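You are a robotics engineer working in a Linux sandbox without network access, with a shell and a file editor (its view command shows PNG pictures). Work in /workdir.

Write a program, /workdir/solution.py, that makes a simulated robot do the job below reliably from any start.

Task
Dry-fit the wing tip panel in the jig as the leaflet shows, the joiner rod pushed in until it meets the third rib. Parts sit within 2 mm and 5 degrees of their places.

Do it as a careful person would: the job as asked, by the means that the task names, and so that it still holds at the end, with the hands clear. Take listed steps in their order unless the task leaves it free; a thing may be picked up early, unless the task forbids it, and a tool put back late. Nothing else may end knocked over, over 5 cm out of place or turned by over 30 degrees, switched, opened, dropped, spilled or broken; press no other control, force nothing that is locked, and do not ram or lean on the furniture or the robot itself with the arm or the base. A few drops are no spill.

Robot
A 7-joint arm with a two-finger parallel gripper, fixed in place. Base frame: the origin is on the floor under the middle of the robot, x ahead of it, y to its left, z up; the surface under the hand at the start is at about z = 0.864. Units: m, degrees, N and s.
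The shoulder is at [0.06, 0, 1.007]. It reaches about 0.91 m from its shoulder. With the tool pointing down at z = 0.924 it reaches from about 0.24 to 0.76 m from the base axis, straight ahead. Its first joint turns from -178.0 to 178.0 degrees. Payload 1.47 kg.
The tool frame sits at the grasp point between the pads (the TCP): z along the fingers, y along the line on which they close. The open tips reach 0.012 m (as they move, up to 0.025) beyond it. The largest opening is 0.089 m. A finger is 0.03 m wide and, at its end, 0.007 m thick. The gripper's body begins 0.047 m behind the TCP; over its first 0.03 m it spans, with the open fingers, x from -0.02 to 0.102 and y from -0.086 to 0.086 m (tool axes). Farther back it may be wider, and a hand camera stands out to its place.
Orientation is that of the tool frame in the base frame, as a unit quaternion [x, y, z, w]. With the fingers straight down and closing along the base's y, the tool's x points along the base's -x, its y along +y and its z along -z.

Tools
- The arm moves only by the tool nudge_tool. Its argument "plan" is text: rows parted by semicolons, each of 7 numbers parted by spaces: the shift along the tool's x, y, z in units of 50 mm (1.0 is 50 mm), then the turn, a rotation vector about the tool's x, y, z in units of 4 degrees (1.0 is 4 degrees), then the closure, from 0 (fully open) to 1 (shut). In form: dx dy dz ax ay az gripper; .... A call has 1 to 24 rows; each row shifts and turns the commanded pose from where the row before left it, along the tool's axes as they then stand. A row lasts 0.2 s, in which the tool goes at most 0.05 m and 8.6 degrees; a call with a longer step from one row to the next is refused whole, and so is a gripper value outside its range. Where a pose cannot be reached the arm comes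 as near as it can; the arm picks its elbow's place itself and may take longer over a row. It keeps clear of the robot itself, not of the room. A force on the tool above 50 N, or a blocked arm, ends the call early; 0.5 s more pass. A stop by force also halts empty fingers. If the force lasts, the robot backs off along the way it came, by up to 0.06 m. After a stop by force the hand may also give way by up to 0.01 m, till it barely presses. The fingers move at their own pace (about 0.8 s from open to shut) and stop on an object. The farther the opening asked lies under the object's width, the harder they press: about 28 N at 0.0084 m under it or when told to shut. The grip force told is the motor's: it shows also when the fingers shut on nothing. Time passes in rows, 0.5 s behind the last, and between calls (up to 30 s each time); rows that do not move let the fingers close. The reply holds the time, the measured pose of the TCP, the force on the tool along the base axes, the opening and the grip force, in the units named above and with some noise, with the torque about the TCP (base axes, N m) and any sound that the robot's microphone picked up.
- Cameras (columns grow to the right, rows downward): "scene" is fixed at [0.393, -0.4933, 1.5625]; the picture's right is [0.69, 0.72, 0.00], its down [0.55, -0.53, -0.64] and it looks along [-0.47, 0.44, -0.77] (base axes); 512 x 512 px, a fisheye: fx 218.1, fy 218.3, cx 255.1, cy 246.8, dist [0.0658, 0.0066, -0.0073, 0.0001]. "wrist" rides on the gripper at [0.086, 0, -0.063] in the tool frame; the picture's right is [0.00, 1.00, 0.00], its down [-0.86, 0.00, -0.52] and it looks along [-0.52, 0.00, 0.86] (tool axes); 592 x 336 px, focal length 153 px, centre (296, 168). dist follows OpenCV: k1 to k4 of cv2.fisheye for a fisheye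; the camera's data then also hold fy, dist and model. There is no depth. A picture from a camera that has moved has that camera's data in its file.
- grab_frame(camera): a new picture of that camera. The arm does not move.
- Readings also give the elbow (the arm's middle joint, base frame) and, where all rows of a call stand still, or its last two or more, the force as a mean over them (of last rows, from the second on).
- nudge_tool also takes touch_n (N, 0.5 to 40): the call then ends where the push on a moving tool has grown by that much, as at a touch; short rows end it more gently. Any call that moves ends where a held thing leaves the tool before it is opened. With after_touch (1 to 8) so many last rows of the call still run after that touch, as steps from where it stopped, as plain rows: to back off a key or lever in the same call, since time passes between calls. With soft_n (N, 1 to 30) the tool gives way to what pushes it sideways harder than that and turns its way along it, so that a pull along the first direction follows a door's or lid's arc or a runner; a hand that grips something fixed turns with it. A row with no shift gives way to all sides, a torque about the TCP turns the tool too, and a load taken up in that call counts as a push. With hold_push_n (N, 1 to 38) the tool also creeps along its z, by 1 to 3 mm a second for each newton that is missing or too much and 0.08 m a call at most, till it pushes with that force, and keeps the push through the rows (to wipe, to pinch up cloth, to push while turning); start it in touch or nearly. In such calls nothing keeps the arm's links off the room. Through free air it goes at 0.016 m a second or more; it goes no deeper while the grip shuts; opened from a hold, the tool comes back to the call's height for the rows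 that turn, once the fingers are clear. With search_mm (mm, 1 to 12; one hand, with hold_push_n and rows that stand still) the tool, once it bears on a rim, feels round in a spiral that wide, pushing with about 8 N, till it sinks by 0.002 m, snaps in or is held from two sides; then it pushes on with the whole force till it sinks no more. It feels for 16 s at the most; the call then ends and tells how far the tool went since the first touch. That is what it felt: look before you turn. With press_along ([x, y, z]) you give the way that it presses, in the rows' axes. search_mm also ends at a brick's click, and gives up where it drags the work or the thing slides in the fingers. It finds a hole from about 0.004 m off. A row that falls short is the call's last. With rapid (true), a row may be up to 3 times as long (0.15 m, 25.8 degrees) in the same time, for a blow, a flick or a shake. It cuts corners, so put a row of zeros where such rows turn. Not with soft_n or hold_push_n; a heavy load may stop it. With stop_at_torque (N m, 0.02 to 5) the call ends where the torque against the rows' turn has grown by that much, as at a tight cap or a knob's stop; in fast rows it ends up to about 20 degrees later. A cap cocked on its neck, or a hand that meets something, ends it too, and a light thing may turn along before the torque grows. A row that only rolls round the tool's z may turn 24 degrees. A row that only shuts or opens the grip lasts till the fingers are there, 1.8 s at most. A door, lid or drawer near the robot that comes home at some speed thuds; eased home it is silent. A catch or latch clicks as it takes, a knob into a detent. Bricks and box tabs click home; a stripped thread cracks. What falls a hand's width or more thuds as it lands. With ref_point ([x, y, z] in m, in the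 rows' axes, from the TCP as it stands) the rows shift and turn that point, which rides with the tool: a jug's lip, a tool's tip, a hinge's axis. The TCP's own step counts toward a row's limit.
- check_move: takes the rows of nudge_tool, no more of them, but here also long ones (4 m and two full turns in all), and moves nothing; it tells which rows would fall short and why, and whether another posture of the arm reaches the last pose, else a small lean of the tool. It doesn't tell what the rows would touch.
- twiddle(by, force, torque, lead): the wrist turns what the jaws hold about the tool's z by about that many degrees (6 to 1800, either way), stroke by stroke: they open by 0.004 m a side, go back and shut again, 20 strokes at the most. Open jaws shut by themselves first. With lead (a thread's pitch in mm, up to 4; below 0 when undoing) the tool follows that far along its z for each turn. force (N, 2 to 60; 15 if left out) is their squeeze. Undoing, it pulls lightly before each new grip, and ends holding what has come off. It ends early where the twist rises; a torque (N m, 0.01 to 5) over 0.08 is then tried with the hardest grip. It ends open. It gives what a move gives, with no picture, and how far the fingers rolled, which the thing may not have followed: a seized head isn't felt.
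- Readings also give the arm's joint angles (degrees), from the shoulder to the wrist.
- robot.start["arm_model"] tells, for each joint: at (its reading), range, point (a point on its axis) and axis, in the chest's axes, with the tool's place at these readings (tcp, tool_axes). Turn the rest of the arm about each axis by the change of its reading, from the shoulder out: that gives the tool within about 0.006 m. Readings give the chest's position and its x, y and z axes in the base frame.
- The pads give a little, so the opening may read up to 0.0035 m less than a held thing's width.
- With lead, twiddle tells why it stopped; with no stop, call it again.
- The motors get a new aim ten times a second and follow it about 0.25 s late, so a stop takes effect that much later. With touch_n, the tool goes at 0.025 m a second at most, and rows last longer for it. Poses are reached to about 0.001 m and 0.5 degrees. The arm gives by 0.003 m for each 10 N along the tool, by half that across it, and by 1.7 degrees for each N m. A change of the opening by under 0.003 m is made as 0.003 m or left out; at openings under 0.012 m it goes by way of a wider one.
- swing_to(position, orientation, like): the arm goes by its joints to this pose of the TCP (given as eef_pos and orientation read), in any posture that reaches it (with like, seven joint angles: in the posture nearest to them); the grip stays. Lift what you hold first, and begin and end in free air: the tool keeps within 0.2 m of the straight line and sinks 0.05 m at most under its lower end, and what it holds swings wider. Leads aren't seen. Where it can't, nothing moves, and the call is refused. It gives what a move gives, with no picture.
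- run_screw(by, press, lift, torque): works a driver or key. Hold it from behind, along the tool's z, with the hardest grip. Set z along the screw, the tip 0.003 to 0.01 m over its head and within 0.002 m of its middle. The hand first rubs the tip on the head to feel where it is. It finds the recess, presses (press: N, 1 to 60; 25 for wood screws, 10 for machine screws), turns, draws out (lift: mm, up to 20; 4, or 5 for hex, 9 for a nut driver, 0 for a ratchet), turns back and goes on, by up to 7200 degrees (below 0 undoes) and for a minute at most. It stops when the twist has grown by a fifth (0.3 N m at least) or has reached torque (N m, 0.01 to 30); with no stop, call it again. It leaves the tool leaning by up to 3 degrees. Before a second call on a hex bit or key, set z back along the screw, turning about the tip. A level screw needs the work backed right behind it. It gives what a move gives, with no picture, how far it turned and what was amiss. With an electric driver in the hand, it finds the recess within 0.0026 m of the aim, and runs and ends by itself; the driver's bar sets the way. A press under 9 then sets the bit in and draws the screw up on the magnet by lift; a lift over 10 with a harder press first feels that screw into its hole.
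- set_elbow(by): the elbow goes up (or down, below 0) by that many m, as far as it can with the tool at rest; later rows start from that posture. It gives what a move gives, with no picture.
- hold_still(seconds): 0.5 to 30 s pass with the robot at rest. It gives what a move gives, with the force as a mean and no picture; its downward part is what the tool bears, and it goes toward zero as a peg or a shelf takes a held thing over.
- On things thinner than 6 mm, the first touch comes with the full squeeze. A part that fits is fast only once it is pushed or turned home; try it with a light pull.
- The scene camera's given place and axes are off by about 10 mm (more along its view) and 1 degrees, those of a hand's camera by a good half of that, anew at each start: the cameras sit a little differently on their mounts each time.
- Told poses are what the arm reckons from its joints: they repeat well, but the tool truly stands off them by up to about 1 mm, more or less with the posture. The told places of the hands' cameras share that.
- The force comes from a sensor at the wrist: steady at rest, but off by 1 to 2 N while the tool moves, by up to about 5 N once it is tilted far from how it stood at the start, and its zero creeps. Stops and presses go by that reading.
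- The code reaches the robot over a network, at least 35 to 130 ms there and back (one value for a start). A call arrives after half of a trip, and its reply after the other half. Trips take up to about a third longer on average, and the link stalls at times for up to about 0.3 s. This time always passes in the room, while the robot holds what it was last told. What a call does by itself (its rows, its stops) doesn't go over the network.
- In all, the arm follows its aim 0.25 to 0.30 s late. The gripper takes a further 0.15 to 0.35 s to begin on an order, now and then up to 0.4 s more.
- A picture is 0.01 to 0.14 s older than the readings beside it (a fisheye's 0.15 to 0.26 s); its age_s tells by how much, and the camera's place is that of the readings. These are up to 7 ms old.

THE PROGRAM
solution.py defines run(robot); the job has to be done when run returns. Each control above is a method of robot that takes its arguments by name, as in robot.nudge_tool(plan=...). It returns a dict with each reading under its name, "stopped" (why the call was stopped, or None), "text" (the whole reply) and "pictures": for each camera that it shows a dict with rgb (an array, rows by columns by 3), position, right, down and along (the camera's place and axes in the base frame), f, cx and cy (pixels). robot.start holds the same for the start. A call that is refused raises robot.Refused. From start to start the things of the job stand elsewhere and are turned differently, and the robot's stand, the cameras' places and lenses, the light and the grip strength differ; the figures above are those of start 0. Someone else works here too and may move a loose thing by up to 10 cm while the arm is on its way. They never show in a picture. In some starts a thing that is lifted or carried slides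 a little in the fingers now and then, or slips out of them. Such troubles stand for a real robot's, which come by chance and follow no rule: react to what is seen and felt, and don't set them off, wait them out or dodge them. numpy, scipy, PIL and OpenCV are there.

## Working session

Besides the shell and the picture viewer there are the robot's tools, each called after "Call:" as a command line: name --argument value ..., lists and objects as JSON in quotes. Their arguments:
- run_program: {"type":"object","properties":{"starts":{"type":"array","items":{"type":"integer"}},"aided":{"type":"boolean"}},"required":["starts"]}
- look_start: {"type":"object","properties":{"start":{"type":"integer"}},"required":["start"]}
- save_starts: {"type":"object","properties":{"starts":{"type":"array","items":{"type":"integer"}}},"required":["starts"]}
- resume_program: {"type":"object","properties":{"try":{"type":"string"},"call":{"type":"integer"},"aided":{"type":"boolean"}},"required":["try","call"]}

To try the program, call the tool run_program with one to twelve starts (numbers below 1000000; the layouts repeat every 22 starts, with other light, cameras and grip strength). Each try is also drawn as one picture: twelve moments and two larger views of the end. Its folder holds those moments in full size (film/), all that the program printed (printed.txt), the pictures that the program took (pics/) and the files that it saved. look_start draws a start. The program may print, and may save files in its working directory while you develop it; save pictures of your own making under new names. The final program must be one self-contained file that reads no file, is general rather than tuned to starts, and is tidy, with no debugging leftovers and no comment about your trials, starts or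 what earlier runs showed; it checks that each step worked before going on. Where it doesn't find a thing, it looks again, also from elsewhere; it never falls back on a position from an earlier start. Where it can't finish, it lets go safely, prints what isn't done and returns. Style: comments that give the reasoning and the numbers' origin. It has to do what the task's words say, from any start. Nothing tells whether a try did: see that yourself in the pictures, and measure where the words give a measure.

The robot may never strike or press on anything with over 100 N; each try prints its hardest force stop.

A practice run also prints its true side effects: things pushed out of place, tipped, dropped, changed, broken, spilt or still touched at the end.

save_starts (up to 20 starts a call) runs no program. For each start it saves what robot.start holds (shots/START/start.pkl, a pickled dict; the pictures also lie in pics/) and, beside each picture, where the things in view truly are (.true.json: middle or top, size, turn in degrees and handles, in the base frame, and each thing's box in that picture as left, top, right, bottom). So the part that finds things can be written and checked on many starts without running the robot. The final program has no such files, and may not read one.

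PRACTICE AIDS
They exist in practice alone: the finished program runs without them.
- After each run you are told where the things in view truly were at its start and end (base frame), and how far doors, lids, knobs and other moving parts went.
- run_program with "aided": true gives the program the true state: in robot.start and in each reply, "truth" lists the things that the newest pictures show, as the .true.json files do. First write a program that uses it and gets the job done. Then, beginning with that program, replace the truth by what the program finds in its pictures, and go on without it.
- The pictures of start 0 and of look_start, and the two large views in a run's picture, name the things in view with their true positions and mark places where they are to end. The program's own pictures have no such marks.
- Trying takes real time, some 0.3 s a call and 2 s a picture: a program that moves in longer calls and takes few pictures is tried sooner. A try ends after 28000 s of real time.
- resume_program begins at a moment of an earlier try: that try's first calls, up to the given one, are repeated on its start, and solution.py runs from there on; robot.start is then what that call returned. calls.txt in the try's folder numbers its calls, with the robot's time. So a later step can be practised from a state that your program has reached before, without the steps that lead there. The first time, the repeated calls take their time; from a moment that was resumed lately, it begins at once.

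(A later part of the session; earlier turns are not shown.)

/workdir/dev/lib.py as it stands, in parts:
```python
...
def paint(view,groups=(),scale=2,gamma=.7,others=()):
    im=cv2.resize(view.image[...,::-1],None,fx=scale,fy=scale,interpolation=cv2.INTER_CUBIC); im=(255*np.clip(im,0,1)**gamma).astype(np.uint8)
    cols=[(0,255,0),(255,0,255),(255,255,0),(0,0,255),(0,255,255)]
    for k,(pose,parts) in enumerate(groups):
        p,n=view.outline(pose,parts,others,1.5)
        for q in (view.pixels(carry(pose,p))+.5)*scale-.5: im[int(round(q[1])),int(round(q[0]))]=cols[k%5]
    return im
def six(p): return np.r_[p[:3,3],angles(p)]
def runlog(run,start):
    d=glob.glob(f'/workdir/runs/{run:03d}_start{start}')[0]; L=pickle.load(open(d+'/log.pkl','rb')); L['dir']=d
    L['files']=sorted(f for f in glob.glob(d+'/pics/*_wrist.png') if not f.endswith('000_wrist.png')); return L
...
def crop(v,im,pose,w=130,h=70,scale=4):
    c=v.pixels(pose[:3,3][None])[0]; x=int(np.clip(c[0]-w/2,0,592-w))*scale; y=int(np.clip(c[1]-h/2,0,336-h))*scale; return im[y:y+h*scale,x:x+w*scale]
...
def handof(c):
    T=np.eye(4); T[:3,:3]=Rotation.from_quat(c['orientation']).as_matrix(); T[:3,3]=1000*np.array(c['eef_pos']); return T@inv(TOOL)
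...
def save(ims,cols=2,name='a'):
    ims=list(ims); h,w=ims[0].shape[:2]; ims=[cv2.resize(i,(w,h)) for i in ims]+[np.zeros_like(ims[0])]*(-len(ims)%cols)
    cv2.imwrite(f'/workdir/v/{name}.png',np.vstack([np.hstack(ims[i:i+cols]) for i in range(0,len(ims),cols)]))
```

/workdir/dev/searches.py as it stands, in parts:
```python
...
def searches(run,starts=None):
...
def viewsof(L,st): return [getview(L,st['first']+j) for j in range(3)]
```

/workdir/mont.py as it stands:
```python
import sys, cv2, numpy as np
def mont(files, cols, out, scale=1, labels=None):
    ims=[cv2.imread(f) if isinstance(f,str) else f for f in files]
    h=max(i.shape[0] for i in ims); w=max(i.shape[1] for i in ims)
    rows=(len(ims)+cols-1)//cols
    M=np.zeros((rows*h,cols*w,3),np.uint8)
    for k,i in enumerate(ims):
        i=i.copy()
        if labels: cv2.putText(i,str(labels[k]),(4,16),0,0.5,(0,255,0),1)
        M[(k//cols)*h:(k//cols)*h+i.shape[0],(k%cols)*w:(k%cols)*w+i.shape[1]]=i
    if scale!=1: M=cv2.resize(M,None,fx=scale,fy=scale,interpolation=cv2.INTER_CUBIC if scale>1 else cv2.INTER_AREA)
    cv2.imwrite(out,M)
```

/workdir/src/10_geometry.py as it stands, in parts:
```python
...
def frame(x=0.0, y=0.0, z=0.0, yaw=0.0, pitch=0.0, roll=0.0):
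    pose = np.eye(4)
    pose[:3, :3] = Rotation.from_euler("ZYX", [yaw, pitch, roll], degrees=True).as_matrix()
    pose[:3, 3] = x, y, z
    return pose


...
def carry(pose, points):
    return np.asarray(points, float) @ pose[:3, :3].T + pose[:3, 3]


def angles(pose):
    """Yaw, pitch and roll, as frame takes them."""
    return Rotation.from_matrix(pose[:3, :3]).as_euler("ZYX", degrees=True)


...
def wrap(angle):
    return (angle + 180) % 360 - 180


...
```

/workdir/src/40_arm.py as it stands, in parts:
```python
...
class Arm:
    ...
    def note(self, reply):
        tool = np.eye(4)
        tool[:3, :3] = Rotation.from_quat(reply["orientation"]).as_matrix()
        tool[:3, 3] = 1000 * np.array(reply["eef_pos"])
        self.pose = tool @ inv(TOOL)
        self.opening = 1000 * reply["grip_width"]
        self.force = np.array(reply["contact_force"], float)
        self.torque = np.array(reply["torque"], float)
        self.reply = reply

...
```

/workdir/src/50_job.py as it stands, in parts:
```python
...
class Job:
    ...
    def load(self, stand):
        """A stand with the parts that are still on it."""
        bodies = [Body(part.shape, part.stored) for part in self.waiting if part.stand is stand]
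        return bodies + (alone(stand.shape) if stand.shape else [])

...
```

```bash
cd /workdir; cat src/60_fit.py; cat go.sh exp/e8.py exp/e5.py; cat dev/story.py dev/searches.py dev/track.py dev/lib.py
```

```text
    # ------------------------------------------------------------ setting parts into the jig

    def present(self, place, height):
        """Holds the part over its place and measures how it lies in the hand. Gives the view from there and the jig
        as that view has it: the arm's small errors change with its posture, and cancel within one picture."""
        arm, shape = self.arm, self.arm.part.shape
        arm.travel(leaning(above(self.jig @ place, height) @ inv(arm.held)), self.bench + CLEAR)
        view = arm.look()
        seen = fit([view], view.hand, [Body(shape, arm.held)], (1, 0.4, 0.4, 0.3, 0.4, 0.3))
        arm.held = inv(view.hand) @ seen.pose @ arm.held
        others = [Body(shape, view.hand @ arm.held), *placed(self.jig, self.fitted)]
        jig = fit([view], self.jig, alone(JIG), (1, 1, 0.5, 0.1, 0.1, 0.3), others).pose
        print('   in hand', untwist(inv(view.hand) @ seen.pose), seen.support, arm.opening, 'jig', untwist(inv(self.jig) @ jig))  #D
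        return view, level(jig, self.jig[2, 3])

    def sweep(self, about, move):
        """Bears lightly on what is in the way and slides to and fro, so that an edge drops into its gap.
        Move is a shift and turn in the frame about; the slide ends where the gap's wall stops it."""
        arm = self.arm
        start = above(arm.aim, -1)
        arm.follow([start])
        arm.follow([about @ twist(share * move) @ inv(about) @ start for share in (0.5, 1, 0.5, 0, -0.5, -1, -0.5, 0)], touch_n=4)
        print('      sweep', move, bool(arm.reply['stopped']), about[:3, :3].T @ arm.force)  #D

    def seat(self, goal, held, moves, within, probe=(0, 0, 0), tilt=frame(), beyond=2):
        """Lowers a frame that the hand holds to its goal. Where it stops short, it is swept by one of the moves
        after the other, till the probe point is within that height of its place. Gives the height that is left."""
        arm = self.arm
        for move in (*moves, None):
            arm.feel(goal @ level(inv(goal) @ arm.aim @ held, -beyond) @ tilt @ inv(held), 2, 3)
            height = carry(inv(goal) @ arm.pose @ held, probe)[2] - probe[2]
            print('    down', bool(arm.reply['stopped']), round(height, 1), untwist(inv(goal) @ arm.pose @ held), goal[:3, :3].T @ arm.force)  #D
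            if height < within or move is None:
                return height
            self.sweep(goal, move)

    def press(self, point, moves):
        """Feels with the shut fingertips how far a part's top stands over that point of the jig. A part that stands
        proud is rubbed to and fro, so that it slides off whatever it rides on. The hand leans, so only the
        tips' edge on the robot's side bears."""
        arm, spot = self.arm, self.jig @ frame(*point)
        hand = leaning(spot @ frame(0, 7, -tip_height(0), 180), spot @ frame(yaw=90), least=12)
        arm.set_opening(0)
        arm.travel(leaning(above(hand, 14)), self.bench + CLEAR)
        print('   press', point)  #D
        height = self.seat(spot, inv(hand) @ spot, moves, 1, beyond=4)
        self.withdraw()
        return height

    # Each put_ method brings the held part to its place and tells whether it went in far enough to be let go.

    def put_spar(self, place):
        arm = self.arm
        goal = self.present(place, 30)[1] @ place
        # The root post is taller than the stop at the tip, so the spar can be run up to it first.
        arm.go(goal @ frame(3, 0, 30) @ inv(arm.held))
        arm.feel(goal @ frame(3, 0, 17) @ inv(arm.held), 2)
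        arm.feel(goal @ frame(-4, 0, 17) @ inv(arm.held), 1.5)
        print('    post', untwist(inv(goal) @ arm.pose @ arm.held))  #D
        arm.follow([goal @ frame((inv(goal) @ arm.pose @ arm.held)[0, 3] + 0.6, 0, 17) @ inv(arm.held)])
        return self.seat(goal, arm.held, [2 * ALONG, 2 * ACROSS, 3 * ALONG, 3 * ACROSS], 3) < 5.5

    def put_edge(self, place):
        arm = self.arm
        # Front edge first: tilted like that it comes down behind the front guides with its tail still high.
        tilt = frame(0, -11.5, 2.2, roll=7) @ frame(0, 13)
        jig = self.present(place @ tilt, 12)[1]
        arm.go(above(jig @ place @ tilt, 10) @ inv(arm.held))
        height = self.seat(jig @ place @ level(tilt), arm.held, [2.5 * ALONG] * 2, 1, tilt=frame(roll=7))
        arm.feel(jig @ frame(0, -5) @ inv(jig) @ arm.aim, 4)
        print('    guides', untwist(inv(jig @ place @ level(tilt)) @ arm.pose @ arm.held), jig[:3, :3].T @ arm.force)  #D
        return height < 8

    def put_rib(self, place):
        arm, station = self.arm, place[0, 3]
        view, jig = self.present(place, 26)
        # Spar and trailing edge have some play, so the rib is aimed at slot and notch as they lie.
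        others = [Body(RIB, view.hand @ arm.held), Body(JIG, jig), *placed(jig, self.fitted[2:])]
        spar, edge = (fit([view], jig @ body.pose, alone(body.shape), (0.6, 0.3, 0.2, 0.2, 0.05, 0.15), others)
                      for body in self.fitted[:2])
        slot, notch = carry(inv(jig) @ spar.pose, [station, 0, 0]), carry(inv(jig) @ edge.pose, [station, -10, 0])
        print('   slot', slot - [station, SPAR_Y, 0], spar.support, 'notch', notch - [station, 62.3, 0], edge.support)  #D
        goal = jig @ frame(*slot[:2], 0, -np.degrees(np.arctan2(*(notch - slot)[:2])))
        held = arm.held @ frame(0, SPAR_Y - RIB_Y)
        # The tail is kept up till the slot is on the spar: dragged to and fro it would tip the trailing edge over.
        raised = frame(roll=2.5)
        arm.go(above(goal, 24) @ raised @ inv(held))
        if self.seat(goal, held, [2 * ACROSS, 2 * ALONG, 3 * ACROSS, 3 * ALONG], 5.5, tilt=raised) >= 5.5:
            return False
        self.seat(goal, held, [1.5 * ROUND, 2.5 * ROUND], 5, probe=(0, 97, 0))
        return True

    def put_block(self, place):
        arm = self.arm
        goal = self.present(frame(2) @ place, 34)[1] @ place @ frame(0, SPAR_Y - RIB_Y)
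        held = arm.held @ frame(0, SPAR_Y - RIB_Y)
        # It passes the last rib's crown at a distance, and closes up to it over the spar.
        arm.go(goal @ frame(2, 0, 34) @ inv(held))
        arm.feel(goal @ frame(2, 0, 23) @ inv(held), 2)
        arm.feel(goal @ frame(0, 0, 21) @ inv(held), 2)
        # One finger comes down on that rib, which leaves the block to slide the rest of the way.
        rest = 27 - inv(held)[2, 3]
        height = self.seat(goal, held, [2 * ACROSS, 1.5 * ALONG, 3 * ACROSS, 1.5 * ROUND, 2.5 * ALONG], rest + 1.2)
        arm.follow([above(arm.aim, 1)])
        return height < 14

    def put_stick(self, place):
        arm = self.arm
        goal = self.present(place, 22)[1] @ place
        arm.go(above(goal, 14) @ inv(arm.held))
        return self.seat(goal, arm.held, [2 * ACROSS, 2.5 * ALONG, ROUND, 3 * ACROSS], 2) < 4

    def thread(self, tip, face, lever):
        """Feeds the rod's tip through the bore in the rib with that face, pecking round its rim if need be.
        For that the rod swivels about a point that far behind the face. Tells whether it got through."""
        arm = self.arm
        line = arm.aim @ tip @ frame(face - (inv(self.jig) @ arm.aim @ tip)[0, 3])
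        for peck in range(30):
            y, z = 0.45 * np.sqrt(peck) * np.array([np.cos(2.4 * peck), np.sin(2.4 * peck)])      # a sunflower's spiral
            aside = line @ frame(-lever) @ frame(yaw=np.degrees(y / lever), pitch=-np.degrees(z / lever)) @ frame(lever)
            arm.follow(arm.way_to(aside @ frame(-3) @ inv(tip), 5))
            arm.feel(aside @ frame(7) @ inv(tip), 1.5)
            print('    peck', round(y, 1), round(z, 1), six(inv(self.jig) @ arm.pose @ tip) - [face, 0, 0, 0, 0, 0], self.jig[:3, :3].T @ arm.force)  #D
            if (inv(self.jig) @ arm.pose @ tip)[0, 3] > face + 4:
                self.ease()
                return True
        return False

    def ease(self):
        """The ribs are loose, and a rod that is fed too high lifts them. So it is let down onto the bore's floor."""
        self.arm.feel(above(self.arm.aim, -3), 1, 1)
        print('    eased', bool(self.arm.reply['stopped']), six(inv(self.jig) @ self.arm.pose), self.jig[:3, :3].T @ self.arm.force)  #D

    def shift_along(self, distance):
        """The aim, moved along the jig toward the tip."""
        return self.jig @ frame(distance) @ inv(self.jig) @ self.arm.aim

    def put_rod(self, place):
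        """Feeds the rod through the two bored ribs, as far as the hand can go beside the root post."""
        arm, jig = self.arm, self.jig
        # The rod is round, so the hand can lean about it to reach the far end of the jig.
        high = jig @ frame(-136, BORE[0], 25)
        tip = inv(leaning(high @ inv(arm.held @ frame(65)), high @ frame(yaw=90))) @ high
        arm.travel(high @ inv(tip), self.bench + CLEAR)
        # The camera cannot tell how high the tip is in the hand; a touch on the plan can.
        touched = arm.touch(above(high, -28) @ inv(tip), 1.2, 2)
        error = (inv(jig) @ arm.pose @ tip)[2, 3] - 5
        print('    plan', touched, error, jig[:3, :3].T @ arm.force)  #D
        if touched and error < 9:
            tip = tip @ frame(z=-error)
            arm.go(jig @ frame(-136, *BORE) @ inv(tip), 5)
            if self.thread(tip, STATIONS[0] - 1.5, 128):
                arm.feel(arm.aim @ tip @ frame(40) @ inv(tip), 3)
                self.ease()
                if self.thread(tip, STATIONS[1] - 1.5, 50):
                    arm.feel(self.shift_along(-180 - (inv(jig) @ arm.pose)[0, 3]), 3)
                    print('    fed', six(inv(jig) @ arm.pose @ tip), jig[:3, :3].T @ arm.force)  #D
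                    return True
        arm.follow(arm.way_to(self.shift_along(-136 - (inv(jig) @ arm.pose @ tip)[0, 3]), 3))
        return False

    def push_rod(self, place):
        """Pushes the rod home with the side of the shut fingers. Gives how far its end stands out beyond its place."""
        arm, end = self.arm, self.jig @ place @ frame(-65)
        pusher = leaning(end @ frame(-52, 4, -6), end @ frame(-52, 0, 0, 90))
        arm.grip(0)
        arm.travel(pusher, self.bench + CLEAR)
        for force in (3, 6):
            arm.touch(end @ frame(42) @ inv(end) @ pusher, force, 5)
            # With the rod against the third rib, the finger's middle reads 14.1 mm from the place of the rod's end.
            proud = -(inv(end) @ arm.pose)[0, 3] - 14.1
            print('    pushed', proud, self.jig[:3, :3].T @ arm.force)  #D
            if proud < 1.2:
                break
        arm.go(self.shift_along(-12), 10)
        self.withdraw()
        return proud

    # ------------------------------------------------------------ the steps

    def fetch(self, part):
        """If the tip block could not be taken by its crown where it lay, it is set down and taken afresh."""
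        self.pick(part)
        if part is BLOCK and norm(untwist(self.arm.held @ BLOCK.grip)) > 4:
            self.stow()
            self.pick(part)

    def insert(self, step):
        """Puts the held part in and lets go. A part that does not go in gets a second try, and is then
        taken back for a fresh grip: let go too high it would fall over."""
        for _ in range(2):
            if step.put(self, step.place):
                self.release(step.part.width + step.part.play)
                return True
            print('    GAVE UP')  #D
            self.withdraw()
        self.stow()
        return False

    def standing_out(self, step):
        """By how much the part is felt to stand out of its place, at each of its marks. Pressing drives it home."""
        heights = [self.press(*mark) for mark in step.marks] or [self.push_rod(step.place)]
        print('   heights', np.round(heights, 1))  #D
        return np.array(heights)

    def install(self, step):
        """Fetches a part, puts it in and feels whether it is home. One that is not is taken out and put in again."""
        part, place, proud = step.part, self.jig @ step.place, None
        for _ in range(6):
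            try:
                if proud is None:
                    self.fetch(part)
                elif part is JOINER_ROD and min(proud) > 0:
                    break                # lifting it would pull the ribs out
                elif min(proud) < -3 or not self.take(part, above(place, np.mean(proud))):
                    self.recover(part, place)
                    self.fetch(part)
                proud = self.standing_out(step) if self.insert(step) else None
            except Dropped as drop:
                print('DROPPED', drop)  #D
                self.withdraw()
                self.recover(part, drop.pose)
                proud = None
            if proud is not None and is_home(proud):
                self.fitted.append(Body(part.shape, step.place))
                return
        raise Trouble(f"the {part.name} does not go into its place")

    def let_go(self):
        """Ends safely: what the hand holds goes back onto its stand, or else is set down where it is."""
        arm = self.arm
        try:
            self.withdraw()
            if arm.part:
                self.stow()
        except (Trouble, arm.robot.Refused):
            if arm.part:
                arm.hold(None)
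                arm.feel(above(arm.aim, self.bench - arm.aim[2, 3]), 2)
                self.release(arm.opening + 9)
#!/bin/bash
# [X='python settings'] go.sh [run state]: build, for a fresh start or for a resume; prints the call number
cd /workdir
if [ -n "$1" ]; then echo "RESUME = ('$1', '$2')" > /tmp/r.py; t=$(grep "KEEP $2 " runs/$1/notes.txt | awk '{print $4}'); awk -v t=$t '$2==t {print; exit}' runs/$1/calls.txt; else echo "RESUME = None" > /tmp/r.py; fi
echo "DROP = []; $X" >> /tmp/r.py
./build.sh /tmp/r.py exp/e8.py exp/e5.py
def drops(job):
    random.seed(int(job.white.sum() * 1e6))
    todo = list(DROP) if isinstance(DROP, (list, tuple)) else random.sample(NAMES, DROP); print('WILL DROP', todo)
    lift = job.lift
    def bad(part, held):
        name = NAMES[len(job.fitted)]
        if name not in todo: return lift(part, held)
        todo.remove(name); arm = job.arm; u = random.uniform; arm.hold(part, held)
        arm.go(leaning(above(arm.aim, 25)), 8)
        thin = part.width < 4
        arm.go(leaning(above(arm.aim, u(5, 25)) @ frame(u(-4, 4), u(-6, 6) if thin else u(-2, 2), 0, u(-4, 4), 0, u(-12, 12) * (thin or part is BLOCK))), 8)
        arm.hold(None); arm.grip(part.width + 14); arm.closure = 1; arm.part, arm.held, arm.width = part, held, part.width
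        arm.rise(job.bench + CLEAR); arm.grip(0)
    job.lift = bad
def run(robot):
    quiet()
    job = restore(robot, RESUME[0] + f'/state_{RESUME[1]}.pkl') if RESUME else Job(robot); arm = job.arm
    try:
        if not RESUME: job.survey(); keep(job, 'survey')
        LOG['jig'] = job.jig; done = []; drops(job) if 'drops' in globals() else 0
        for name, step in zip(NAMES, leaflet(job)):
            if len(done) >= len(job.fitted):
                job.install(step); keep(job, name)
            done.append(step)
            if name == globals().get('LAST'): break
        else: print('FINAL', np.round([job.press(*step.marks[0]) for step in done[1:4] + done[-3:-1]], 1))
    except Exception as e: print(traceback.format_exc()); builtins.print(repr(e))
    dump()
# story.py RUN START [t0]: per search the truth, the estimate and what was done
exec(open('/workdir/dev/searches.py').read())
run,n=int(sys.argv[1]),int(sys.argv[2]); t0=float(sys.argv[3]) if sys.argv[3:] else 0
S=[s for s in searches(run,[n])]; lines=open(f'/workdir/runs/{run:03d}_start{n}/notes.txt').read().splitlines(); out=[]; on=False; t=0
def short(l): return re.sub(r'\[ ','[',re.sub(r' +',' ',re.sub(r'-?\d+\.\d*',lambda m:f'{float(m.group()):.2f}'[1:] if 0<float(m.group())<1 and 'seek' in l else f'{float(m.group()):.0f}' if abs(float(m.group()))>20 else f'{float(m.group()):.1f}'.replace('-0.0','0').replace('.0',''),l)))
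best=None
for l in lines+['KEEP']:
    if 'seek' in l:
        sc=float(l.split(']')[1].split()[0])
        if best is None or sc>best[0]: best=(sc,l.split(']')[0]+f'] {sc}')
        continue
    if best and t>t0 and not l.startswith('   stand'): out[-1]+=short(best[1]); 
    best=None
    if 'look over' in l:
        k=int(l.split()[-1]); t=float(l.split()[-3]); T=S[k][4]; st=S[k][2]
        if t>t0: out.append(f'#{k} t{t:.0f} true '+('None' if T is None else short(f"{carry(inv(st['jig']),1000*np.array(T['centre']))} tilt {T['tilt']}")))
        on=True
    elif 'DROPPED' in l or 'Trouble' in l and 'raise' not in l or 'GAVE' in l: out.append(l[:90]) if t>=t0 else 0
    elif 'KEEP' in l or 'in hand' in l: on=False; out.append(l) if 'KEEP' in l and t>=t0 else 0
    elif on and t>t0 and re.match(r' +(grab|grip|drag|prop|pushed|hinge|off the)',l): out.append('    '+short(l))
print('\n'.join(out))
# recorded searches: job state, views and the truth
exec(open('/workdir/dev/lib.py').read())
import re,os
KEY={'main spar':'main spar','trailing edge':'trailing','leading edge dowel':'dowel','top spar':'top spar','tip block':'tip block','joiner rod':'joiner rod'}
def jobof(st):
    job=Job.__new__(Job); job.jig,job.bench,job.white,job.stands=st['jig'],st['bench'],st['white'],dict(st['stands']); job.waiting=[p for p in PARTS if p.name in st['waiting']]
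    job.fitted=[Body([p.shape for p in PARTS if p.name == n][0], pose) for n, pose in st['fitted']]; return job
def missing(st):
    gone=[p for p in PARTS if p.name not in st['waiting']]; n=len(st['fitted'])
    if n<2: return PARTS[n]
    if n<8: return [p for p in PARTS if p.name==st['extra'][n-2]][0]
    return PARTS[n]
def searches(run,starts=None):
    for d in sorted(glob.glob(f'/workdir/runs/{run:03d}_start*')):
        n=int(d.split('start')[1])
        if starts and n not in starts or not os.path.exists(d+'/log.pkl'): continue
        L=runlog(run,n)
        for k,st in enumerate(L.get('searches',[])):
            part=missing(st); e=L['views'][st['first']]; T=[t for j in range(3) for t in (L['views'][st['first']+j].get('truth') or L['calls'][L['views'][st['first']+j]['call']-1]['truth'] or []) if KEY.get(part.name,' rib') in t['name']]
            if part.shape is RIB:
                job=jobof(st); known=[(job.stands[RIBS.name]@p.stored)[:3,3] for p in job.waiting if p.shape is RIB]+[(job.jig@b.pose)[:3,3] for b in job.fitted if b.shape is RIB]
                T=[t for t in T if all(norm(1000*np.array(t['centre'][:2])-q[:2])>5 for q in known)]
            yield f'{run}/{n}/{k}',L,st,part,(T[0] if T else None)
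def viewsof(L,st): return [getview(L,st['first']+j) for j in range(3)]
# track.py run start name [t0]: prints the true pose of things with that name, in the jig's frame, when it changes
exec(open('/workdir/dev/lib.py').read())
L=runlog(int(sys.argv[1]),int(sys.argv[2])); J=L['jig']; J0=frame(*J[:2,3],880.3,-45); last=None; t0=float(sys.argv[4]) if sys.argv[4:] else 0
for c in L['calls']:
    T=[t for t in c['truth'] if any(n in t['name'] for n in sys.argv[3].split(','))]
    t=[(t['name'][:6],tuple(carry(inv(J0),1000*np.array(t['centre'])).round(1).tolist()),t['yaw']+45,t['tilt']) for t in T]
    if t!=last and t and c['t']>t0: print(c['t'],six(inv(J)@handof(c)).round(1),c['grip_width'],*t)
    last=t
# offline access to the program's parts
import sys, glob, pickle, json, time
sys.path.insert(0,'/workdir')
from mont import mont
exec(compile(''.join(open(_f).read() for _f in sorted(glob.glob('/workdir/src/[1-7]*.py'))),'src','exec'))
np.set_printoptions(precision=2,suppress=True,linewidth=170)
def old(run,k,cam=None):
    d=pickle.load(open(glob.glob(f'/workdir/runs/{run}*/*_{k:02d}.pkl')[0],'rb'))
    T=np.eye(4); T[:3,:3]=d['R']; T[:3,3]=d['eef']*1000; hand=T@inv(TOOL)
    if cam is None: cam=Camera(d,hand)
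    return View(cam,d,hand,d['w']*1000)
class FakeRobot:
    def __init__(s,n): s.start=pickle.load(open(f'/workdir/shots/{n}/start.pkl','rb'))
def paint(view,groups=(),scale=2,gamma=.7,others=()):
    im=cv2.resize(view.image[...,::-1],None,fx=scale,fy=scale,interpolation=cv2.INTER_CUBIC); im=(255*np.clip(im,0,1)**gamma).astype(np.uint8)
    cols=[(0,255,0),(255,0,255),(255,255,0),(0,0,255),(0,255,255)]
    for k,(pose,parts) in enumerate(groups):
        p,n=view.outline(pose,parts,others,1.5)
        for q in (view.pixels(carry(pose,p))+.5)*scale-.5: im[int(round(q[1])),int(round(q[0]))]=cols[k%5]
    return im
def six(p): return np.r_[p[:3,3],angles(p)]
def runlog(run,start):
    d=glob.glob(f'/workdir/runs/{run:03d}_start{start}')[0]; L=pickle.load(open(d+'/log.pkl','rb')); L['dir']=d
    L['files']=sorted(f for f in glob.glob(d+'/pics/*_wrist.png') if not f.endswith('000_wrist.png')); return L
def getview(L,k,cam=None):
    e=L['views'][k]; f=L['files'][k]; pic=json.load(open(f[:-3]+'json')); pic['rgb']=cv2.imread(f)[...,::-1].copy()
    if cam is None:
        cam=Camera(pic,e['hand']); cam.told,cam.mount,cam.focal,cam.centre=e['told'],e['mount'],e['focal'],e['centre']
    return View(cam,pic,e['hand'],e['opening'])
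def dimfit(items,par,build,prior=1.0,sigma=(1,1,1,.3,.3,.3),reaches=(2,1.5,1.25,1.25),others=()):
    """items: list of [view,pose]; build(par)->parts. Fits the dims and each view's pose."""
    keys=list(par); p0=np.array([par[k] for k in keys],float); x=p0.copy(); G=[it[1] for it in items]
    def E(x):
        out=[]
        for part in build(dict(zip(keys,x))): out.append(carry(part.pose,np.vstack([q.edges[:,:2] for q in part.shape])))
        return np.vstack(out)
    pr=np.array([prior.get(k,1.0) if isinstance(prior,dict) else prior for k in keys])
    for reach in reaches:
        parts=build(dict(zip(keys,x))); E0=E(x); dE=np.stack([(E(x+.01*e)-E0)/.01 for e in np.eye(len(x))],-1)
        n=len(x); N=n+6*len(items); H=np.zeros((N,N)); b=np.zeros(N); res=[]
        for i,it in enumerate(items):
            v=it[0]; it[1]=fit([v],it[1],parts,sigma,others,reaches=(reach,)).pose; pose=it[1]
            P,nr=v.outline(pose,parts,others)
            d=E0[:,1]-E0[:,0]; t=np.clip(np.einsum('nej,ej->ne',P[:,None]-E0[None,:,0],d)/((d*d).sum(1)+1e-9),0,1)
            k=norm(E0[None,:,0]+t[...,None]*d-P[:,None],axis=2).argmin(1); t=t[np.arange(len(P)),k][:,None,None]
            px,J6=slopes(lambda s:v.pixels(carry(pose@twist(s),P)),6); J6=np.einsum('ni,nij->nj',nr,J6)
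            Jd=np.einsum('nj,njk->nk',J6[:,:3],(1-t)*dE[k,0]+t*dE[k,1]); o,w=v.nearest_edges(px,nr,reach); res.append(o[w>.3])
            w=w/(1+(o/(reach/3))**2)/.4**2; J=np.c_[Jd,J6]; ix=np.r_[:n,n+6*i:n+6*i+6]
            H[np.ix_(ix,ix)]+=J.T@(w[:,None]*J); b[ix]+=J.T@(w*o)
            h=1/np.array(sigma)**2; H[ix[n:],ix[n:]]+=h; b[ix[n:]]-=h*untwist(inv(G[i])@pose)
        H[range(n),range(n)]+=1/pr**2; b[:n]-=(x-p0)/pr**2; s=np.linalg.solve(H,b); x+=s[:n]
        for i,it in enumerate(items): it[1]=it[1]@twist(s[n+6*i:n+6*i+6])
    print('mad',1.48*np.median(np.abs(np.concatenate(res))))
    r=dict(zip(keys,x)); print({k:round(float(v),2) for k,v in r.items()}); return r
def survey3():
    V=[old('006',0)]; cam=V[0].camera; V+=[old('006',k,cam) for k in range(1,61)]
    J=frame(267,523,880,-45); seen=[fit([v],comb(v,J,alone(JIG),(9,9,6,0,0,0),(1.5,1.5,2,1,1,1))[0],alone(JIG),[5,5,5,1,1,1],reaches=(3,2,1.5,1.25)).pose for v in V[:30]]
    J=calibrate(cam,V[:30],seen,880.3); print(six(J),untwist(inv(cam.told)@cam.mount)); return V,J
def views3():
    m,J=pickle.load(open('/workdir/dev/cal3.pkl','rb')); V=[old('006',0)]; cam=V[0].camera; cam.mount=m
    return V+[old('006',k,cam) for k in range(1,61)],J
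def crop(v,im,pose,w=130,h=70,scale=4):
    c=v.pixels(pose[:3,3][None])[0]; x=int(np.clip(c[0]-w/2,0,592-w))*scale; y=int(np.clip(c[1]-h/2,0,336-h))*scale; return im[y:y+h*scale,x:x+w*scale]
def truth(n):
    T={}
    for f in glob.glob(f'/workdir/shots/{n}/pics/*.true.json'):
        for t in json.load(open(f))['things']: T.setdefault(t['name'],t)
    return T
def handof(c):
    T=np.eye(4); T[:3,:3]=Rotation.from_quat(c['orientation']).as_matrix(); T[:3,3]=1000*np.array(c['eef_pos']); return T@inv(TOOL)
def after(L,t): return [k for k,e in enumerate(L['views']) if L['calls'][e['call']-1]['t']>t]
def save(ims,cols=2,name='a'):
    ims=list(ims); h,w=ims[0].shape[:2]; ims=[cv2.resize(i,(w,h)) for i in ims]+[np.zeros_like(ims[0])]*(-len(ims)%cols)
    cv2.imwrite(f'/workdir/v/{name}.png',np.vstack([np.hstack(ims[i:i+cols]) for i in range(0,len(ims),cols)]))
```

```bash
cd /workdir; for s in 42 47; do echo == $s; python3 dev/story.py 31 $s; done; ls runs | tail -30
```

```text
== 42
KEEP survey t 38.7
DROPPED the main spar slipped out of the fingers
#0 t67 true [56 -179 7.9 ] tilt 3 seek [57 -179 7.5 10.6 -2.6 .02] .53
     grab [0 0 -4.3 180 0 0 ] 14 0
     grip 2.7 [0.2 0.1 0.1] [0.3 0 -1.6 -0.2 -0.1 0]
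#1 t125 true [56 -183 3.9 ] tilt 0
     grip 2.7 [-0.3 -0.1 0.3] [0.2 -0.1 -0.7 0.1 0 0 ]
KEEP spar t 180.1
KEEP edge t 229.1
DROPPED the rib 2 of the holder slipped out of the fingers
#2 t266 true [285 -25 9.9 ] tilt 5 seek [285 -25 9.6 119 4 -0.2 ] .37
#3 t271 true [285 -25 9.9 ] tilt 5 seek [285 -24 10.5 119 4.7 -0.3] .35
     grab [0 0 0.5 180 0 0 ] 14.1 0
     grip 2.7 [-0.5 0.4 0.3] [0 -0.5 -2.9 0 0.3 0.2]
#4 t355 true [291 -29 5.9 ] tilt 0
     grip 2.7 [0 0.3 0.5] [0.6 -0.2 0 -0.2 0 0]
KEEP rib1 t 404.4
DROPPED the rib 5 of the holder slipped out of the fingers
#5 t425 true [353 9.3 0.9 ] tilt 90 seek [353 9.2 1.5 124 -0.2 -91] .38
#6 t430 true [353 9.3 0.9 ] tilt 90 seek [353 9.2 1.5 124 -0.1 -90] .38
     grab [-65 6.9 -2.1 -180 -0.7 -0.7] 24 0
     grip 13.6 [0.5 0.7 1.9] [-0.4 0.6 -1.9 0.2 0 0]
     prop [0 -100 0 0 0 0] 0 True [-0.4 -4.2 2.9 -0.2 0.1 -70 ] [-0.2 0.4 0.5]
     pushed False [0 -22 -12.7 90 0.2 0.2] [-0.5 0.4 0.2]
     grip 0 [-0.4 0.2 0.5] [0 -0.2 -0.4 -0.2 0 0.3]
#7 t546 true [0.6 -115 -15.1 ] tilt 90 seek [-84 -224 10.4 15.3 -9.7 120 ] .38
#8 t551 true [0.6 -115 -15.1 ] tilt 90 seek [-140 -255 -6.3 .14 -0.1 -33] .32
#9 t585 true [0.6 -115 -15.1 ] tilt 90 seek [-196 -225 4.1 -8.6 3.7 -13.6 ] .46
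#10 t618 true [0.6 -115 -15.1 ] tilt 90 seek [-214 -225 -1.6 -6.7 -7 -18.3 ] .48
#11 t651 true [0.6 -115 -15.1 ] tilt 90 seek [-213 -224 -2.4 -6.8 -9.2 -8.4] .46
#12 t685 true [0.6 -115 -15.1 ] tilt 90
#13 t723 true [0.6 -115 -15.1 ] tilt 90 seek [271 -53 -6 114 6.2 79] .22
#14 t730 true [0.6 -115 -15.1 ] tilt 90 seek [272 -42 6 124 -0.3 -6.4] .24
#15 t763 true [0.6 -115 -15.1 ] tilt 90 seek [462 46 3.3 -84 9.1 -3.3] .30
#16 t796 true [0.6 -115 -15.1 ] tilt 90 seek [469 47 -11.9 -93 -6.7 59] .32
#17 t830 true [0.6 -115 -15.1 ] tilt 90 seek [543 7 -8.2 -95 -8.4 39] .29
#18 t862 true [0.6 -115 -15.1 ] tilt 90 seek [474 56 -14.7 -99 9.4 82] .30
#19 t895 true [0.6 -115 -15.1 ] tilt 90 seek [475 106 -13.1 -99 13.9 95] .29
#20 t928 true [0.6 -115 -15.1 ] tilt 90 seek [476 136 -11.3 -86 10.9 -71] .41
#21 t961 true [0.6 -115 -15.1 ] tilt 90 seek [478 136 -17 -85 15 -71] .43
     grab [0 0.1 1.4 2.4 -22 -12.1] 37 0
     grip 37 [-0.1 0 0.9] [2.7 -2.1 8.5 -0.1 -0.3 -0.4]
#22 t1034 true [0.6 -115 -15.1 ] tilt 90 seek [478 138 -16.8 -88 6.4 -71] .42
#23 t1038 true [0.6 -115 -15.1 ] tilt 90 seek [478 138 -14.9 -88 5.2 -72] .41
     grab [0 0.1 -0.7 2.1 -23 -10.6] 37 0
     grip 37 [-0.4 0.2 0.1] [3.2 -1.2 7.9 0.1 -0.2 0.1]
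#24 t1111 true [0.6 -115 -15.1 ] tilt 90 seek [479 136 -18.9 -85 13.8 -71] .41
#25 t1114 true [0.6 -115 -15.1 ] tilt 90 seek [478 140 -15.8 -88 5.2 -71] .42
#26 t1147 true [0.6 -115 -15.1 ] tilt 90 seek [478 137 -17.5 -85 13.8 -71] .42
#27 t1180 true [0.6 -115 -15.1 ] tilt 90 seek [479 140 -17.8 -87 8.5 -72] .42
     grab [0 0.1 2.2 2.4 -23 -11.7] 37 0
     grip 37 [-0.4 -0.1 0.5] [3.5 -2.1 8.2 -0.1 -0.4 0]
#28 t1256 true [0.6 -115 -15.1 ] tilt 90 seek [477 138 -14.3 -86 10.9 -71 ] .41
     grab [0 0.1 -1.3 2.3 -22 -11.4] 37 0
     grip 37 [0.2 0.5 0.1] [3 -1.6 8.3 0 0 -0.2]
#29 t1300 true [0.6 -115 -15.1 ] tilt 90 seek [476 144 -10.4 -89 3.6 -72] .43
#30 t1303 true [0.6 -115 -15.1 ] tilt 90 seek [479 130 -19.2 -86 11.9 -72] .40
#31 t1336 true [0.6 -115 -15.1 ] tilt 90 seek [477 136 -12.2 -88 5 -72] .41
#32 t1368 true [0.6 -115 -15.1 ] tilt 90 seek [477 143 -13.6 -91 -2.3 -72] .42
#33 t1401 true [0.6 -115 -15.1 ] tilt 90 seek [470 137 8.2 -85 15 -70] .41
#34 t1434 true [0.6 -115 -15.1 ] tilt 90 seek [469 157 8.3 -85 14.8 -70] .43
     grab [0 0.1 -4.3 3.2 -26 -13.8] 37 0
     grip 0 [0.1 0.5 -0.3] [-0.7 -0.6 -2 -0.1 -0.1 -0.2]
#35 t1511 true [0.6 -115 -15.1 ] tilt 90 seek [475 136 -6.9 -85 14.8 -71] .42
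#36 t1515 true [0.6 -115 -15.1 ] tilt 90 seek [478 139 -16 -89 1.8 -72 ] .42
#37 t1548 true [0.6 -115 -15.1 ] tilt 90 seek [476 135 -10.7 -88 4.6 -71 ] .41
     grab [0 0.1 -4.9 1.9 -22 -10.1] 37 0
     grip 37 [0 0.6 0.1] [3.2 -1.1 7.6 0.1 -0.4 0]
#38 t1621 true [0.6 -115 -15.1 ] tilt 90 seek [478 140 -17.4 -88 4.8 -72] .42
     grab [0 0.1 1.2 2.2 -23 -10.9] 37 0
     grip 37 [-0.3 0.7 0.1] [3.3 -1.2 7.8 0.2 -0.4 -0.1]
#39 t1665 true [0.6 -115 -15.1 ] tilt 90 seek [477 140 -15 -88 5.2 -72] .42
     grab [0 0.1 -0.6 2.1 -23 -10.6] 37 0
     grip 37 [-0.1 -0.1 0 ] [3.2 -1.5 7.8 0 -0.3 0]
<run_path>.Trouble: the rib 5 of the holder could not be brought back
KEEP
== 47
KEEP survey t 37.3
DROPPED the main spar slipped out of the fingers
#0 t65 true [-32 -184 3.8 ] tilt 0
     grip 2.7 [-0.4 0.2 0.1] [-0.3 -0.1 0.5 -0.1 0 -0.3]
KEEP spar t 111.0
KEEP edge t 152.1
DROPPED the rib 2 of the holder slipped out of the fingers
#1 t186 true [280 -108 0.8 ] tilt 90 seek [280 -108 .85 112 .39 -91] .39
#2 t189 true [280 -108 0.8 ] tilt 90 seek [280 -108 .56 111 .28 -91] .40
     grab [-70 7.6 -2.4 180 0 0 ] 23 5
     drag 1 [25 8.5 1.6 180 0 -0.2] [0.2 1.5 3 ] None
#3 t264 true [290 -128 0.8 ] tilt 90 seek [290 -128 1.1 111 .82 -91] .38
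     grab [70 1.9 -2 180 0 0 ] 33 0
     grip 22 [0 0.2 -0.1] [0 0.4 -3 0.1 0 0 ]
     prop [0 -100 0 0 0 0] 12 True [-0.3 -4.4 1.2 0.2 0.2 -70] [-1.2 0 -0.4]
     pushed True [0 -29 -12.6 90 0.1 0] [0 0.3 -0.4]
     grip 4.4 [0.4 0.3 4.3] [0.1 -1 2.5 -0.2 0 -0.1]
#4 t373 true [292 -104 5.8 ] tilt 0
     grip 3.2 [-0.2 0.3 -0.3] [0 0 -0.3 -0.3 0.1 0]
KEEP rib1 t 423.9
DROPPED the rib 5 of the holder slipped out of the fingers
#5 t444 true [382 -75 0.8 ] tilt 90 seek [383 -76 .35 106 .41 89] .44
#6 t447 true [382 -75 0.8 ] tilt 90 seek [382 -75 .88 106 .77 90] .40
     grab [65 6.9 -2.5 0 0 0 ] 24 0
     grip 13.2 [-0.3 0.1 -0.2] [-0.4 -0.5 -2.3 -0.2 -0.1 -0.1]
     prop [0 -100 0 0 0 0] 0 True [-1.3 -6.6 0.6 -180 -0.3 70] [-4.9 -2.6 -2.4]
     pushed False [0.2 -21 -12.3 90 0 0.3] [0.6 0.2 -0.6]
     grip 0 [0.1 0.3 -0.2] [0.1 0.1 0.1 -0.1 0.1 0]
#7 t558 true [-1.3 -117 -15.2 ] tilt 90 seek [-10.7 -35 -6.3 -179 -5.7 -8.8] .28
#8 t562 true [-1.3 -117 -15.2 ] tilt 90 seek [-49 -29 15.1 -180 1.6 12.2] .24
#9 t595 true [-1.3 -117 -15.2 ] tilt 90 seek [459 -104 -13.1 82 12 -35] .23
#10 t630 true [-1.3 -117 -15.2 ] tilt 90 seek [-18.3 -226 9.8 17.5 -13.3 -62] .31
#11 t664 true [-1.3 -117 -15.2 ] tilt 90 seek [-66 -218 14.6 -2.4 .61 -36] .28
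#12 t698 true [-1.3 -117 -15.2 ] tilt 90 seek [-98 -242 3.1 -0.5 -2.7 79] .28
#13 t731 true [-1.3 -117 -15.2 ] tilt 90 seek [-89 -241 3.2 -1.7 -0.9 95] .26
#14 t764 true [-1.3 -117 -15.2 ] tilt 90 seek [-8.8 -265 -16.6 177 -2.5 47] .43
#15 t797 true [-1.3 -117 -15.2 ] tilt 90 seek [-26 -261 -6.4 180 .30 23] .25
#16 t831 true [-1.3 -117 -15.2 ] tilt 90 seek [-12.9 -45 -1 -178 6.2 -89] .28
<run_path>.Trouble: the rib 5 of the holder is nowhere to be seen
KEEP
027_start23
027_start24
027_start25
027_start28
027_start30
027_start44
028_start15
028_start17
028_start28
028_start31
028_start32
028_start33
028_start34
028_start35
028_start36
028_start37
029_start38
029_start39
030_start38
030_start40
030_start41
030_start42
030_start43
030_start45
030_start46
030_start47
031_start38
031_start41
031_start42
031_start47
```

```bash
cd /workdir; cat dev/slips.py; cat > dev/one.py <<'E'
# one.py RUN START t0 t1 name: per call the hand and the moving thing of that name, in the jig's frame
exec(open('/workdir/dev/lib.py').read())
L=runlog(int(sys.argv[1]),int(sys.argv[2])); J=L['jig']; t0,t1=map(float,sys.argv[3:5]); last={}; yaw=angles(J)[0]
for c in L['calls']:
    out=[]
    for t in c['truth'] or []:
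        if sys.argv[5] in t['name']:
            v=(*carry(inv(J),1000*np.array(t['centre'])).round(1).tolist(),round(wrap(t['yaw']-yaw)),t['tilt'])
            k=t['name']; p=last.setdefault(k,[])
            if not any(norm(np.subtract(v,q))<.5 for q in p): out.append(f"{k[:8]} {v}"); p.append(v)
    if t0<=c['t']<=t1: print(c['t'],' '.join(f'{x:.1f}' for x in six(inv(J)@handof(c))),'w',round(c['grip_width']*1000,1),'F',' '.join(f'{x:.0f}' for x in J[:3,:3].T@c['contact_force']),'STOP' if c['stopped'] else '',*out)
E
python3 dev/one.py 31 42 470 535 ' rib'; echo; python3 dev/one.py 31 47 295 350 ' rib'
```

```text
# slips.py run [starts]: true in-hand drift while carrying, and things that moved by themselves
exec(open('/workdir/dev/lib.py').read())
import os
def carried(L):
    base=None; out=[]; prev={}
    for k,c in enumerate(L['calls']):
        h=handof(c); T=c.get('truth') or []
        closed=c['grasp_force']>8
        if closed and base is None and c['grip_width']>.0015:
            near=[t for t in T if any(w in t['name'] for w in ('spar','edge','rib','block','rod')) and 'holder' not in t['name']]
            def d(t):
                q=carry(inv(h),1000*np.array(t['centre'])); return abs(q[1])*4+abs(q[0])*.3+abs(q[2])*.3
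            if near:
                t=min(near,key=d); base=(t['name'],carry(inv(h),1000*np.array(t['centre'])),1000*np.array(t['centre']),t['tilt']); last=base[1]; lastc=base[2]
        elif base is not None and not closed: base=None
        elif base is not None:
            same=[t for t in T if t['name']==base[0]]
            if not same: continue
            t=min(same,key=lambda t:norm(carry(inv(h),1000*np.array(t['centre']))-last)); q=carry(inv(h),1000*np.array(t['centre']))
            if norm(q-last)>2.2:
                print(f"   call {k} t {c['t']} {base[0]} moved in hand {q-last} total {q-base[1]} tilt {t['tilt']} w {c['grip_width']} hz {h[2,3]:.0f} {str(c['stopped'])[:70]}"); last=q
def moved(L):
    prev={}
    for k,c in enumerate(L['calls']):
        h=handof(c)
        for t in c.get('truth') or []:
            n=t['name']; p=1000*np.array(t['centre'])
            if ' rib' in n or 'yaw' not in t or 'sheet' in n: continue
            if n in prev and norm(p-prev[n][0])>6 and c['grasp_force']<8 and not prev[n][1]: print(f"   call {k} t {c['t']} MOVED {n} by {p-prev[n][0]} yaw {prev[n][2]}->{t['yaw']} hand dist {norm(h[:3,3]-prev[n][0]):.0f}")
            prev[n]=(p,c['grasp_force']>=8,t['yaw'])
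run=int(sys.argv[1])
for d in sorted(glob.glob(f'/workdir/runs/{run:03d}_start*'),key=lambda d:int(d.split('start')[1])):
    n=int(d.split('start')[1])
    if sys.argv[2:] and str(n) not in sys.argv[2:]: continue
    L=runlog(run,n); notes=open(d+'/notes.txt').read()
    print(n, 'last', [l for l in notes.splitlines() if 'KEEP' in l][-1:], 'gave up',notes.count('GAVE UP'),'pecks',notes.count('peck'), notes.strip().splitlines()[-1][:90] if 'Traceback' in notes else '')
    carried(L); moved(L)
496.9 322.7 67.9 59.3 123.9 -3.5 -3.5 w 24.1 F -0 0 0 
498.8 322.7 67.2 28.7 123.6 -2.3 -2.2 w 24.1 F -0 -0 0 
500.8 322.3 67.1 -2.6 123.7 -0.9 -0.7 w 24.1 F -0 0 0 
503.1 322.2 66.8 -2.6 123.8 -0.7 -0.7 w 13.6 F -0 1 2  bored ro (354.2, 9.3, 1.9, 33, 89)
504.7 322.4 67.8 20.4 123.7 -2.0 -1.9 w 13.6 F -0 0 0  bored ro (353.5, 10.1, 22.9, -75, 91)
505.5 322.3 67.5 55.4 123.7 -3.3 -3.3 w 13.6 F -0 0 -1  bored ro (353.5, 10.1, 55.9, -90, 92)
506.3 322.3 67.8 55.7 123.9 -3.5 -3.5 w 13.6 F 0 0 0  bored ro (353.5, 10.1, 55.9, -91, 92)
507.1 322.4 67.8 58.5 123.9 -3.5 -3.5 w 13.6 F -0 0 0  bored ro (353.5, 10.1, 58.9, -90, 92)
511.4 65.4 -110.0 59.0 0.1 -0.4 19.2 w 13.6 F -0 0 0  bored ro (-0.1, -107.2, 64.9, -90, 69)
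514.0 65.1 -109.7 8.5 -0.4 -0.5 19.2 w 13.6 F -0 0 0  bored ro (-0.1, -105.8, 13.9, -91, 70)
516.0 64.9 -109.5 -3.5 -0.4 -0.5 19.2 w 13.6 F -0 0 0 STOP bored ro (-0.1, -105.8, 1.9, -91, 70)
516.8 65.9 -109.9 -2.4 -0.4 -0.5 19.2 w 13.6 F -0 0 0  bored ro (-0.1, -105.8, 2.9, -91, 70)
518.6 65.8 -110.0 -1.5 -0.4 -0.5 19.2 w 22.1 F -0 0 0  bored ro (0.6, -114.9, -15.1, 73, 90)
519.8 65.4 -109.9 23.6 -0.3 -0.5 19.2 w 22.1 F -0 0 -0 
520.6 65.4 -109.8 23.3 -0.4 -0.5 19.2 w 22.1 F -0 0 -0 
521.4 65.1 -110.1 58.6 -0.4 -0.4 19.1 w 22.1 F -0 0 0 
524.4 0.4 -142.9 58.7 90.0 0.2 0.2 w 0.0 F -0 0 0 
527.9 0.1 -142.3 -12.4 89.9 0.2 0.2 w 0.0 F -0 0 1 
529.9 0.0 -121.9 -12.7 89.9 0.2 0.2 w 0.0 F -1 -0 0 
530.6 0.2 -124.6 -12.5 89.9 0.0 0.3 w 0.0 F 0 0 0 
532.1 0.4 -124.7 12.2 89.9 0.0 0.3 w 0.0 F -0 0 0 
532.9 0.4 -124.7 12.2 89.9 0.0 0.3 w 0.0 F -0 0 0 
533.9 0.4 -124.8 58.0 89.9 0.0 0.3 w 0.0 F -0 -0 0 

298.8 316.9 -192.8 58.9 111.1 0.0 0.0 w 32.8 F -0 -0 0 
300.7 316.6 -192.5 26.7 111.0 0.0 0.0 w 32.8 F -0 -1 -0 
302.7 316.5 -192.4 -4.1 111.0 0.0 0.0 w 32.8 F 0 0 -0 
304.5 316.5 -192.5 -4.1 111.0 0.0 0.0 w 22.5 F -0 0 -0  bored ro (290.1, -127.6, 1.8, 31, 90)
305.9 316.5 -192.6 21.3 111.0 0.0 0.0 w 22.5 F -0 -0 -0  bored ro (290.1, -127.6, 26.8, 30, 90)
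306.7 316.2 -193.1 57.8 111.0 0.0 0.0 w 22.5 F 0 0 -0  bored ro (289.4, -128.3, 62.8, 42, 90)
310.6 -70.4 -104.6 58.2 0.1 -0.4 21.7 w 22.5 F -1 -1 -1  bored ro (-0.5, -105.5, 63.8, -91, 68)
313.3 -70.3 -104.8 9.1 0.0 -0.2 21.8 w 22.5 F -1 -1 -1  bored ro (-0.5, -105.5, 14.8, -91, 68)
315.4 -70.3 -104.2 -4.5 -0.0 -0.2 22.1 w 22.5 F -1 -1 -0 STOP bored ro (-1.3, -104.8, 0.8, -90, 68)
316.3 -69.8 -105.1 -3.7 0.1 -0.5 21.7 w 22.5 F -1 -1 -1  bored ro (0.2, -106.2, 2.8, -91, 68)
317.9 -69.8 -105.0 -3.6 0.0 -0.4 21.6 w 30.0 F -1 -1 -1  bored ro (-0.5, -106.9, -5.2, -90, 41)
319.1 -70.1 -105.5 22.1 0.0 -0.4 21.6 w 30.0 F -1 -1 -0 
319.9 -70.0 -105.3 22.0 0.0 -0.4 21.6 w 30.0 F -1 -1 -1 
320.8 -69.9 -105.3 58.9 0.0 -0.4 21.7 w 30.0 F -1 -1 -1 
323.9 0.0 -142.6 58.7 90.0 0.1 0.0 w 0.0 F 0 -0 0 
327.3 0.3 -143.0 -12.5 89.9 0.1 0.0 w 0.0 F 0 -0 0 
329.2 -0.0 -128.8 -12.6 89.9 0.1 0.0 w 0.0 F -0 0 -0 STOP bored ro (-0.5, -105.5, -5.2, -90, 39)
330.0 -0.3 -132.2 -12.7 89.9 0.1 0.0 w 0.0 F -0 0 -0 
331.2 0.5 -132.0 12.2 89.9 0.1 -0.1 w 0.0 F -0 0 -0 
332.1 0.3 -132.0 12.2 89.9 0.1 -0.1 w 0.0 F -0 0 -0 
333.1 0.7 -132.6 58.5 89.9 0.0 0.0 w 0.0 F -0 -0 -0 
336.1 -0.1 -102.3 58.8 179.9 0.1 -0.0 w 14.1 F -0 -0 -0 
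337.9 -0.3 -102.2 28.4 179.8 0.1 0.1 w 14.1 F -0 -0 -0 
339.8 0.4 -102.1 0.5 179.8 0.1 -0.0 w 14.1 F 0 -0 -0 
341.6 -0.1 -101.0 3.2 179.8 -0.0 -0.1 w 4.4 F 0 0 4  bored ro (-1.3, -106.2, -4.2, -89, 29)
343.0 -0.1 -102.1 25.4 179.9 0.1 -0.0 w 3.2 F -0 0 -0  bored ro (-1.3, -103.3, 15.8, -90, 7)
343.8 0.4 -102.5 58.5 179.8 0.1 -0.0 w 3.2 F -0 0 -0  bored ro (-0.5, -104.1, 48.8, -90, 7)
349.2 219.9 -103.4 58.8 -9.2 0.0 0.3 w 3.2 F -0 0 -0  bored ro (220.8, -102.1, 49.8, 81, 7)
```

```bash
cd /workdir; ls runs/031_start42/ runs/031_start42/film; python3 - <<'E'
import json
print(json.dumps(json.load(open('/workdir/start0/pics/000_scene.json')))[:400])
E
ls start0/pics; cat build.sh
```

```text
runs/031_start42/:
calls.txt
film
film.png
log.pkl
notes.txt
pics
printed.txt
solution.py
state_edge.pkl
state_rib1.pkl
state_spar.pkl
state_survey.pkl

runs/031_start42/film:
00_0s.png
01_51s.png
02_116s.png
03_144s.png
04_201s.png
05_302s.png
06_462s.png
07_684s.png
08_1025s.png
09_1245s.png
10_1508s.png
11_1709s.png
{"position": [0.393, -0.4933, 1.5625], "right": [0.69, 0.7238, 0.0], "down": [0.5538, -0.528, -0.6439], "along": [-0.466, 0.4443, -0.7651], "f": 218.1, "cx": 255.1, "cy": 246.8, "fy": 218.3, "dist": [0.0658, 0.0066, -0.0073, 0.0001], "model": "fisheye", "age_s": 0.221}
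000_scene.json
000_scene.png
000_wrist.json
000_wrist.png
#!/bin/bash
# build.sh main.py : program parts + debug hooks + an experiment
cd /workdir; cat src/[1-7]*.py src/90_debug.py "$@" > solution.py; python3 -m py_compile solution.py
```

View /workdir/runs/031_start47/film/05_302s.png

```text
The path /workdir/runs/031_start47/film/05_302s.png does not exist. Please provide a valid path.
```

```bash
cd /workdir; ls runs/031_start47/film runs/031_start38/film; cat runs/031_start47/calls.txt | awk '$2>305 && $2<332' | cut -c1-200
```

```text
runs/031_start38/film:
00_0s.png
01_24s.png
02_53s.png
03_73s.png
04_184s.png
05_259s.png
06_365s.png
07_461s.png
08_588s.png
09_688s.png
10_879s.png
11_988s.png

runs/031_start47/film:
00_0s.png
01_35s.png
02_67s.png
03_96s.png
04_121s.png
05_151s.png
06_188s.png
07_299s.png
08_370s.png
09_511s.png
10_662s.png
11_865s.png
152 305.9 s nudge_tool
153 306.7 s nudge_tool
154 310.6 s nudge_tool
155 313.3 s nudge_tool
156 315.4 s nudge_tool
157 316.3 s nudge_tool
158 317.9 s nudge_tool
159 319.1 s nudge_tool
160 319.9 s swing_to
161 320.8 s nudge_tool
162 323.9 s nudge_tool
163 327.3 s nudge_tool
164 329.2 s nudge_tool
165 330.0 s nudge_tool
166 331.2 s nudge_tool
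```

View /workdir/runs/031_start47/film/09_511s.png

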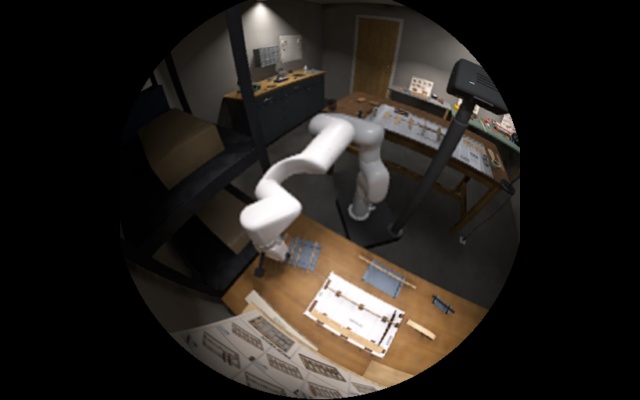

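```bash
cd /workdir; cat > /tmp/a.py <<'E'
exec(open('/workdir/dev/searches.py').read())
S={s[0]:s for s in searches(31,[42,47])}
ims=[]
for k in ('31/42/7','31/47/7'):
    n,L,st,part,T=S[k]
    for v in viewsof(L,st):
        im=paint(v,(),3,.6); c=frame(*1000*np.array(T['centre'])); ims.append(crop(v,im,c,200,150,3))
save(ims,3)
E
python3 /tmp/a.py
```

```text
(no output)
```

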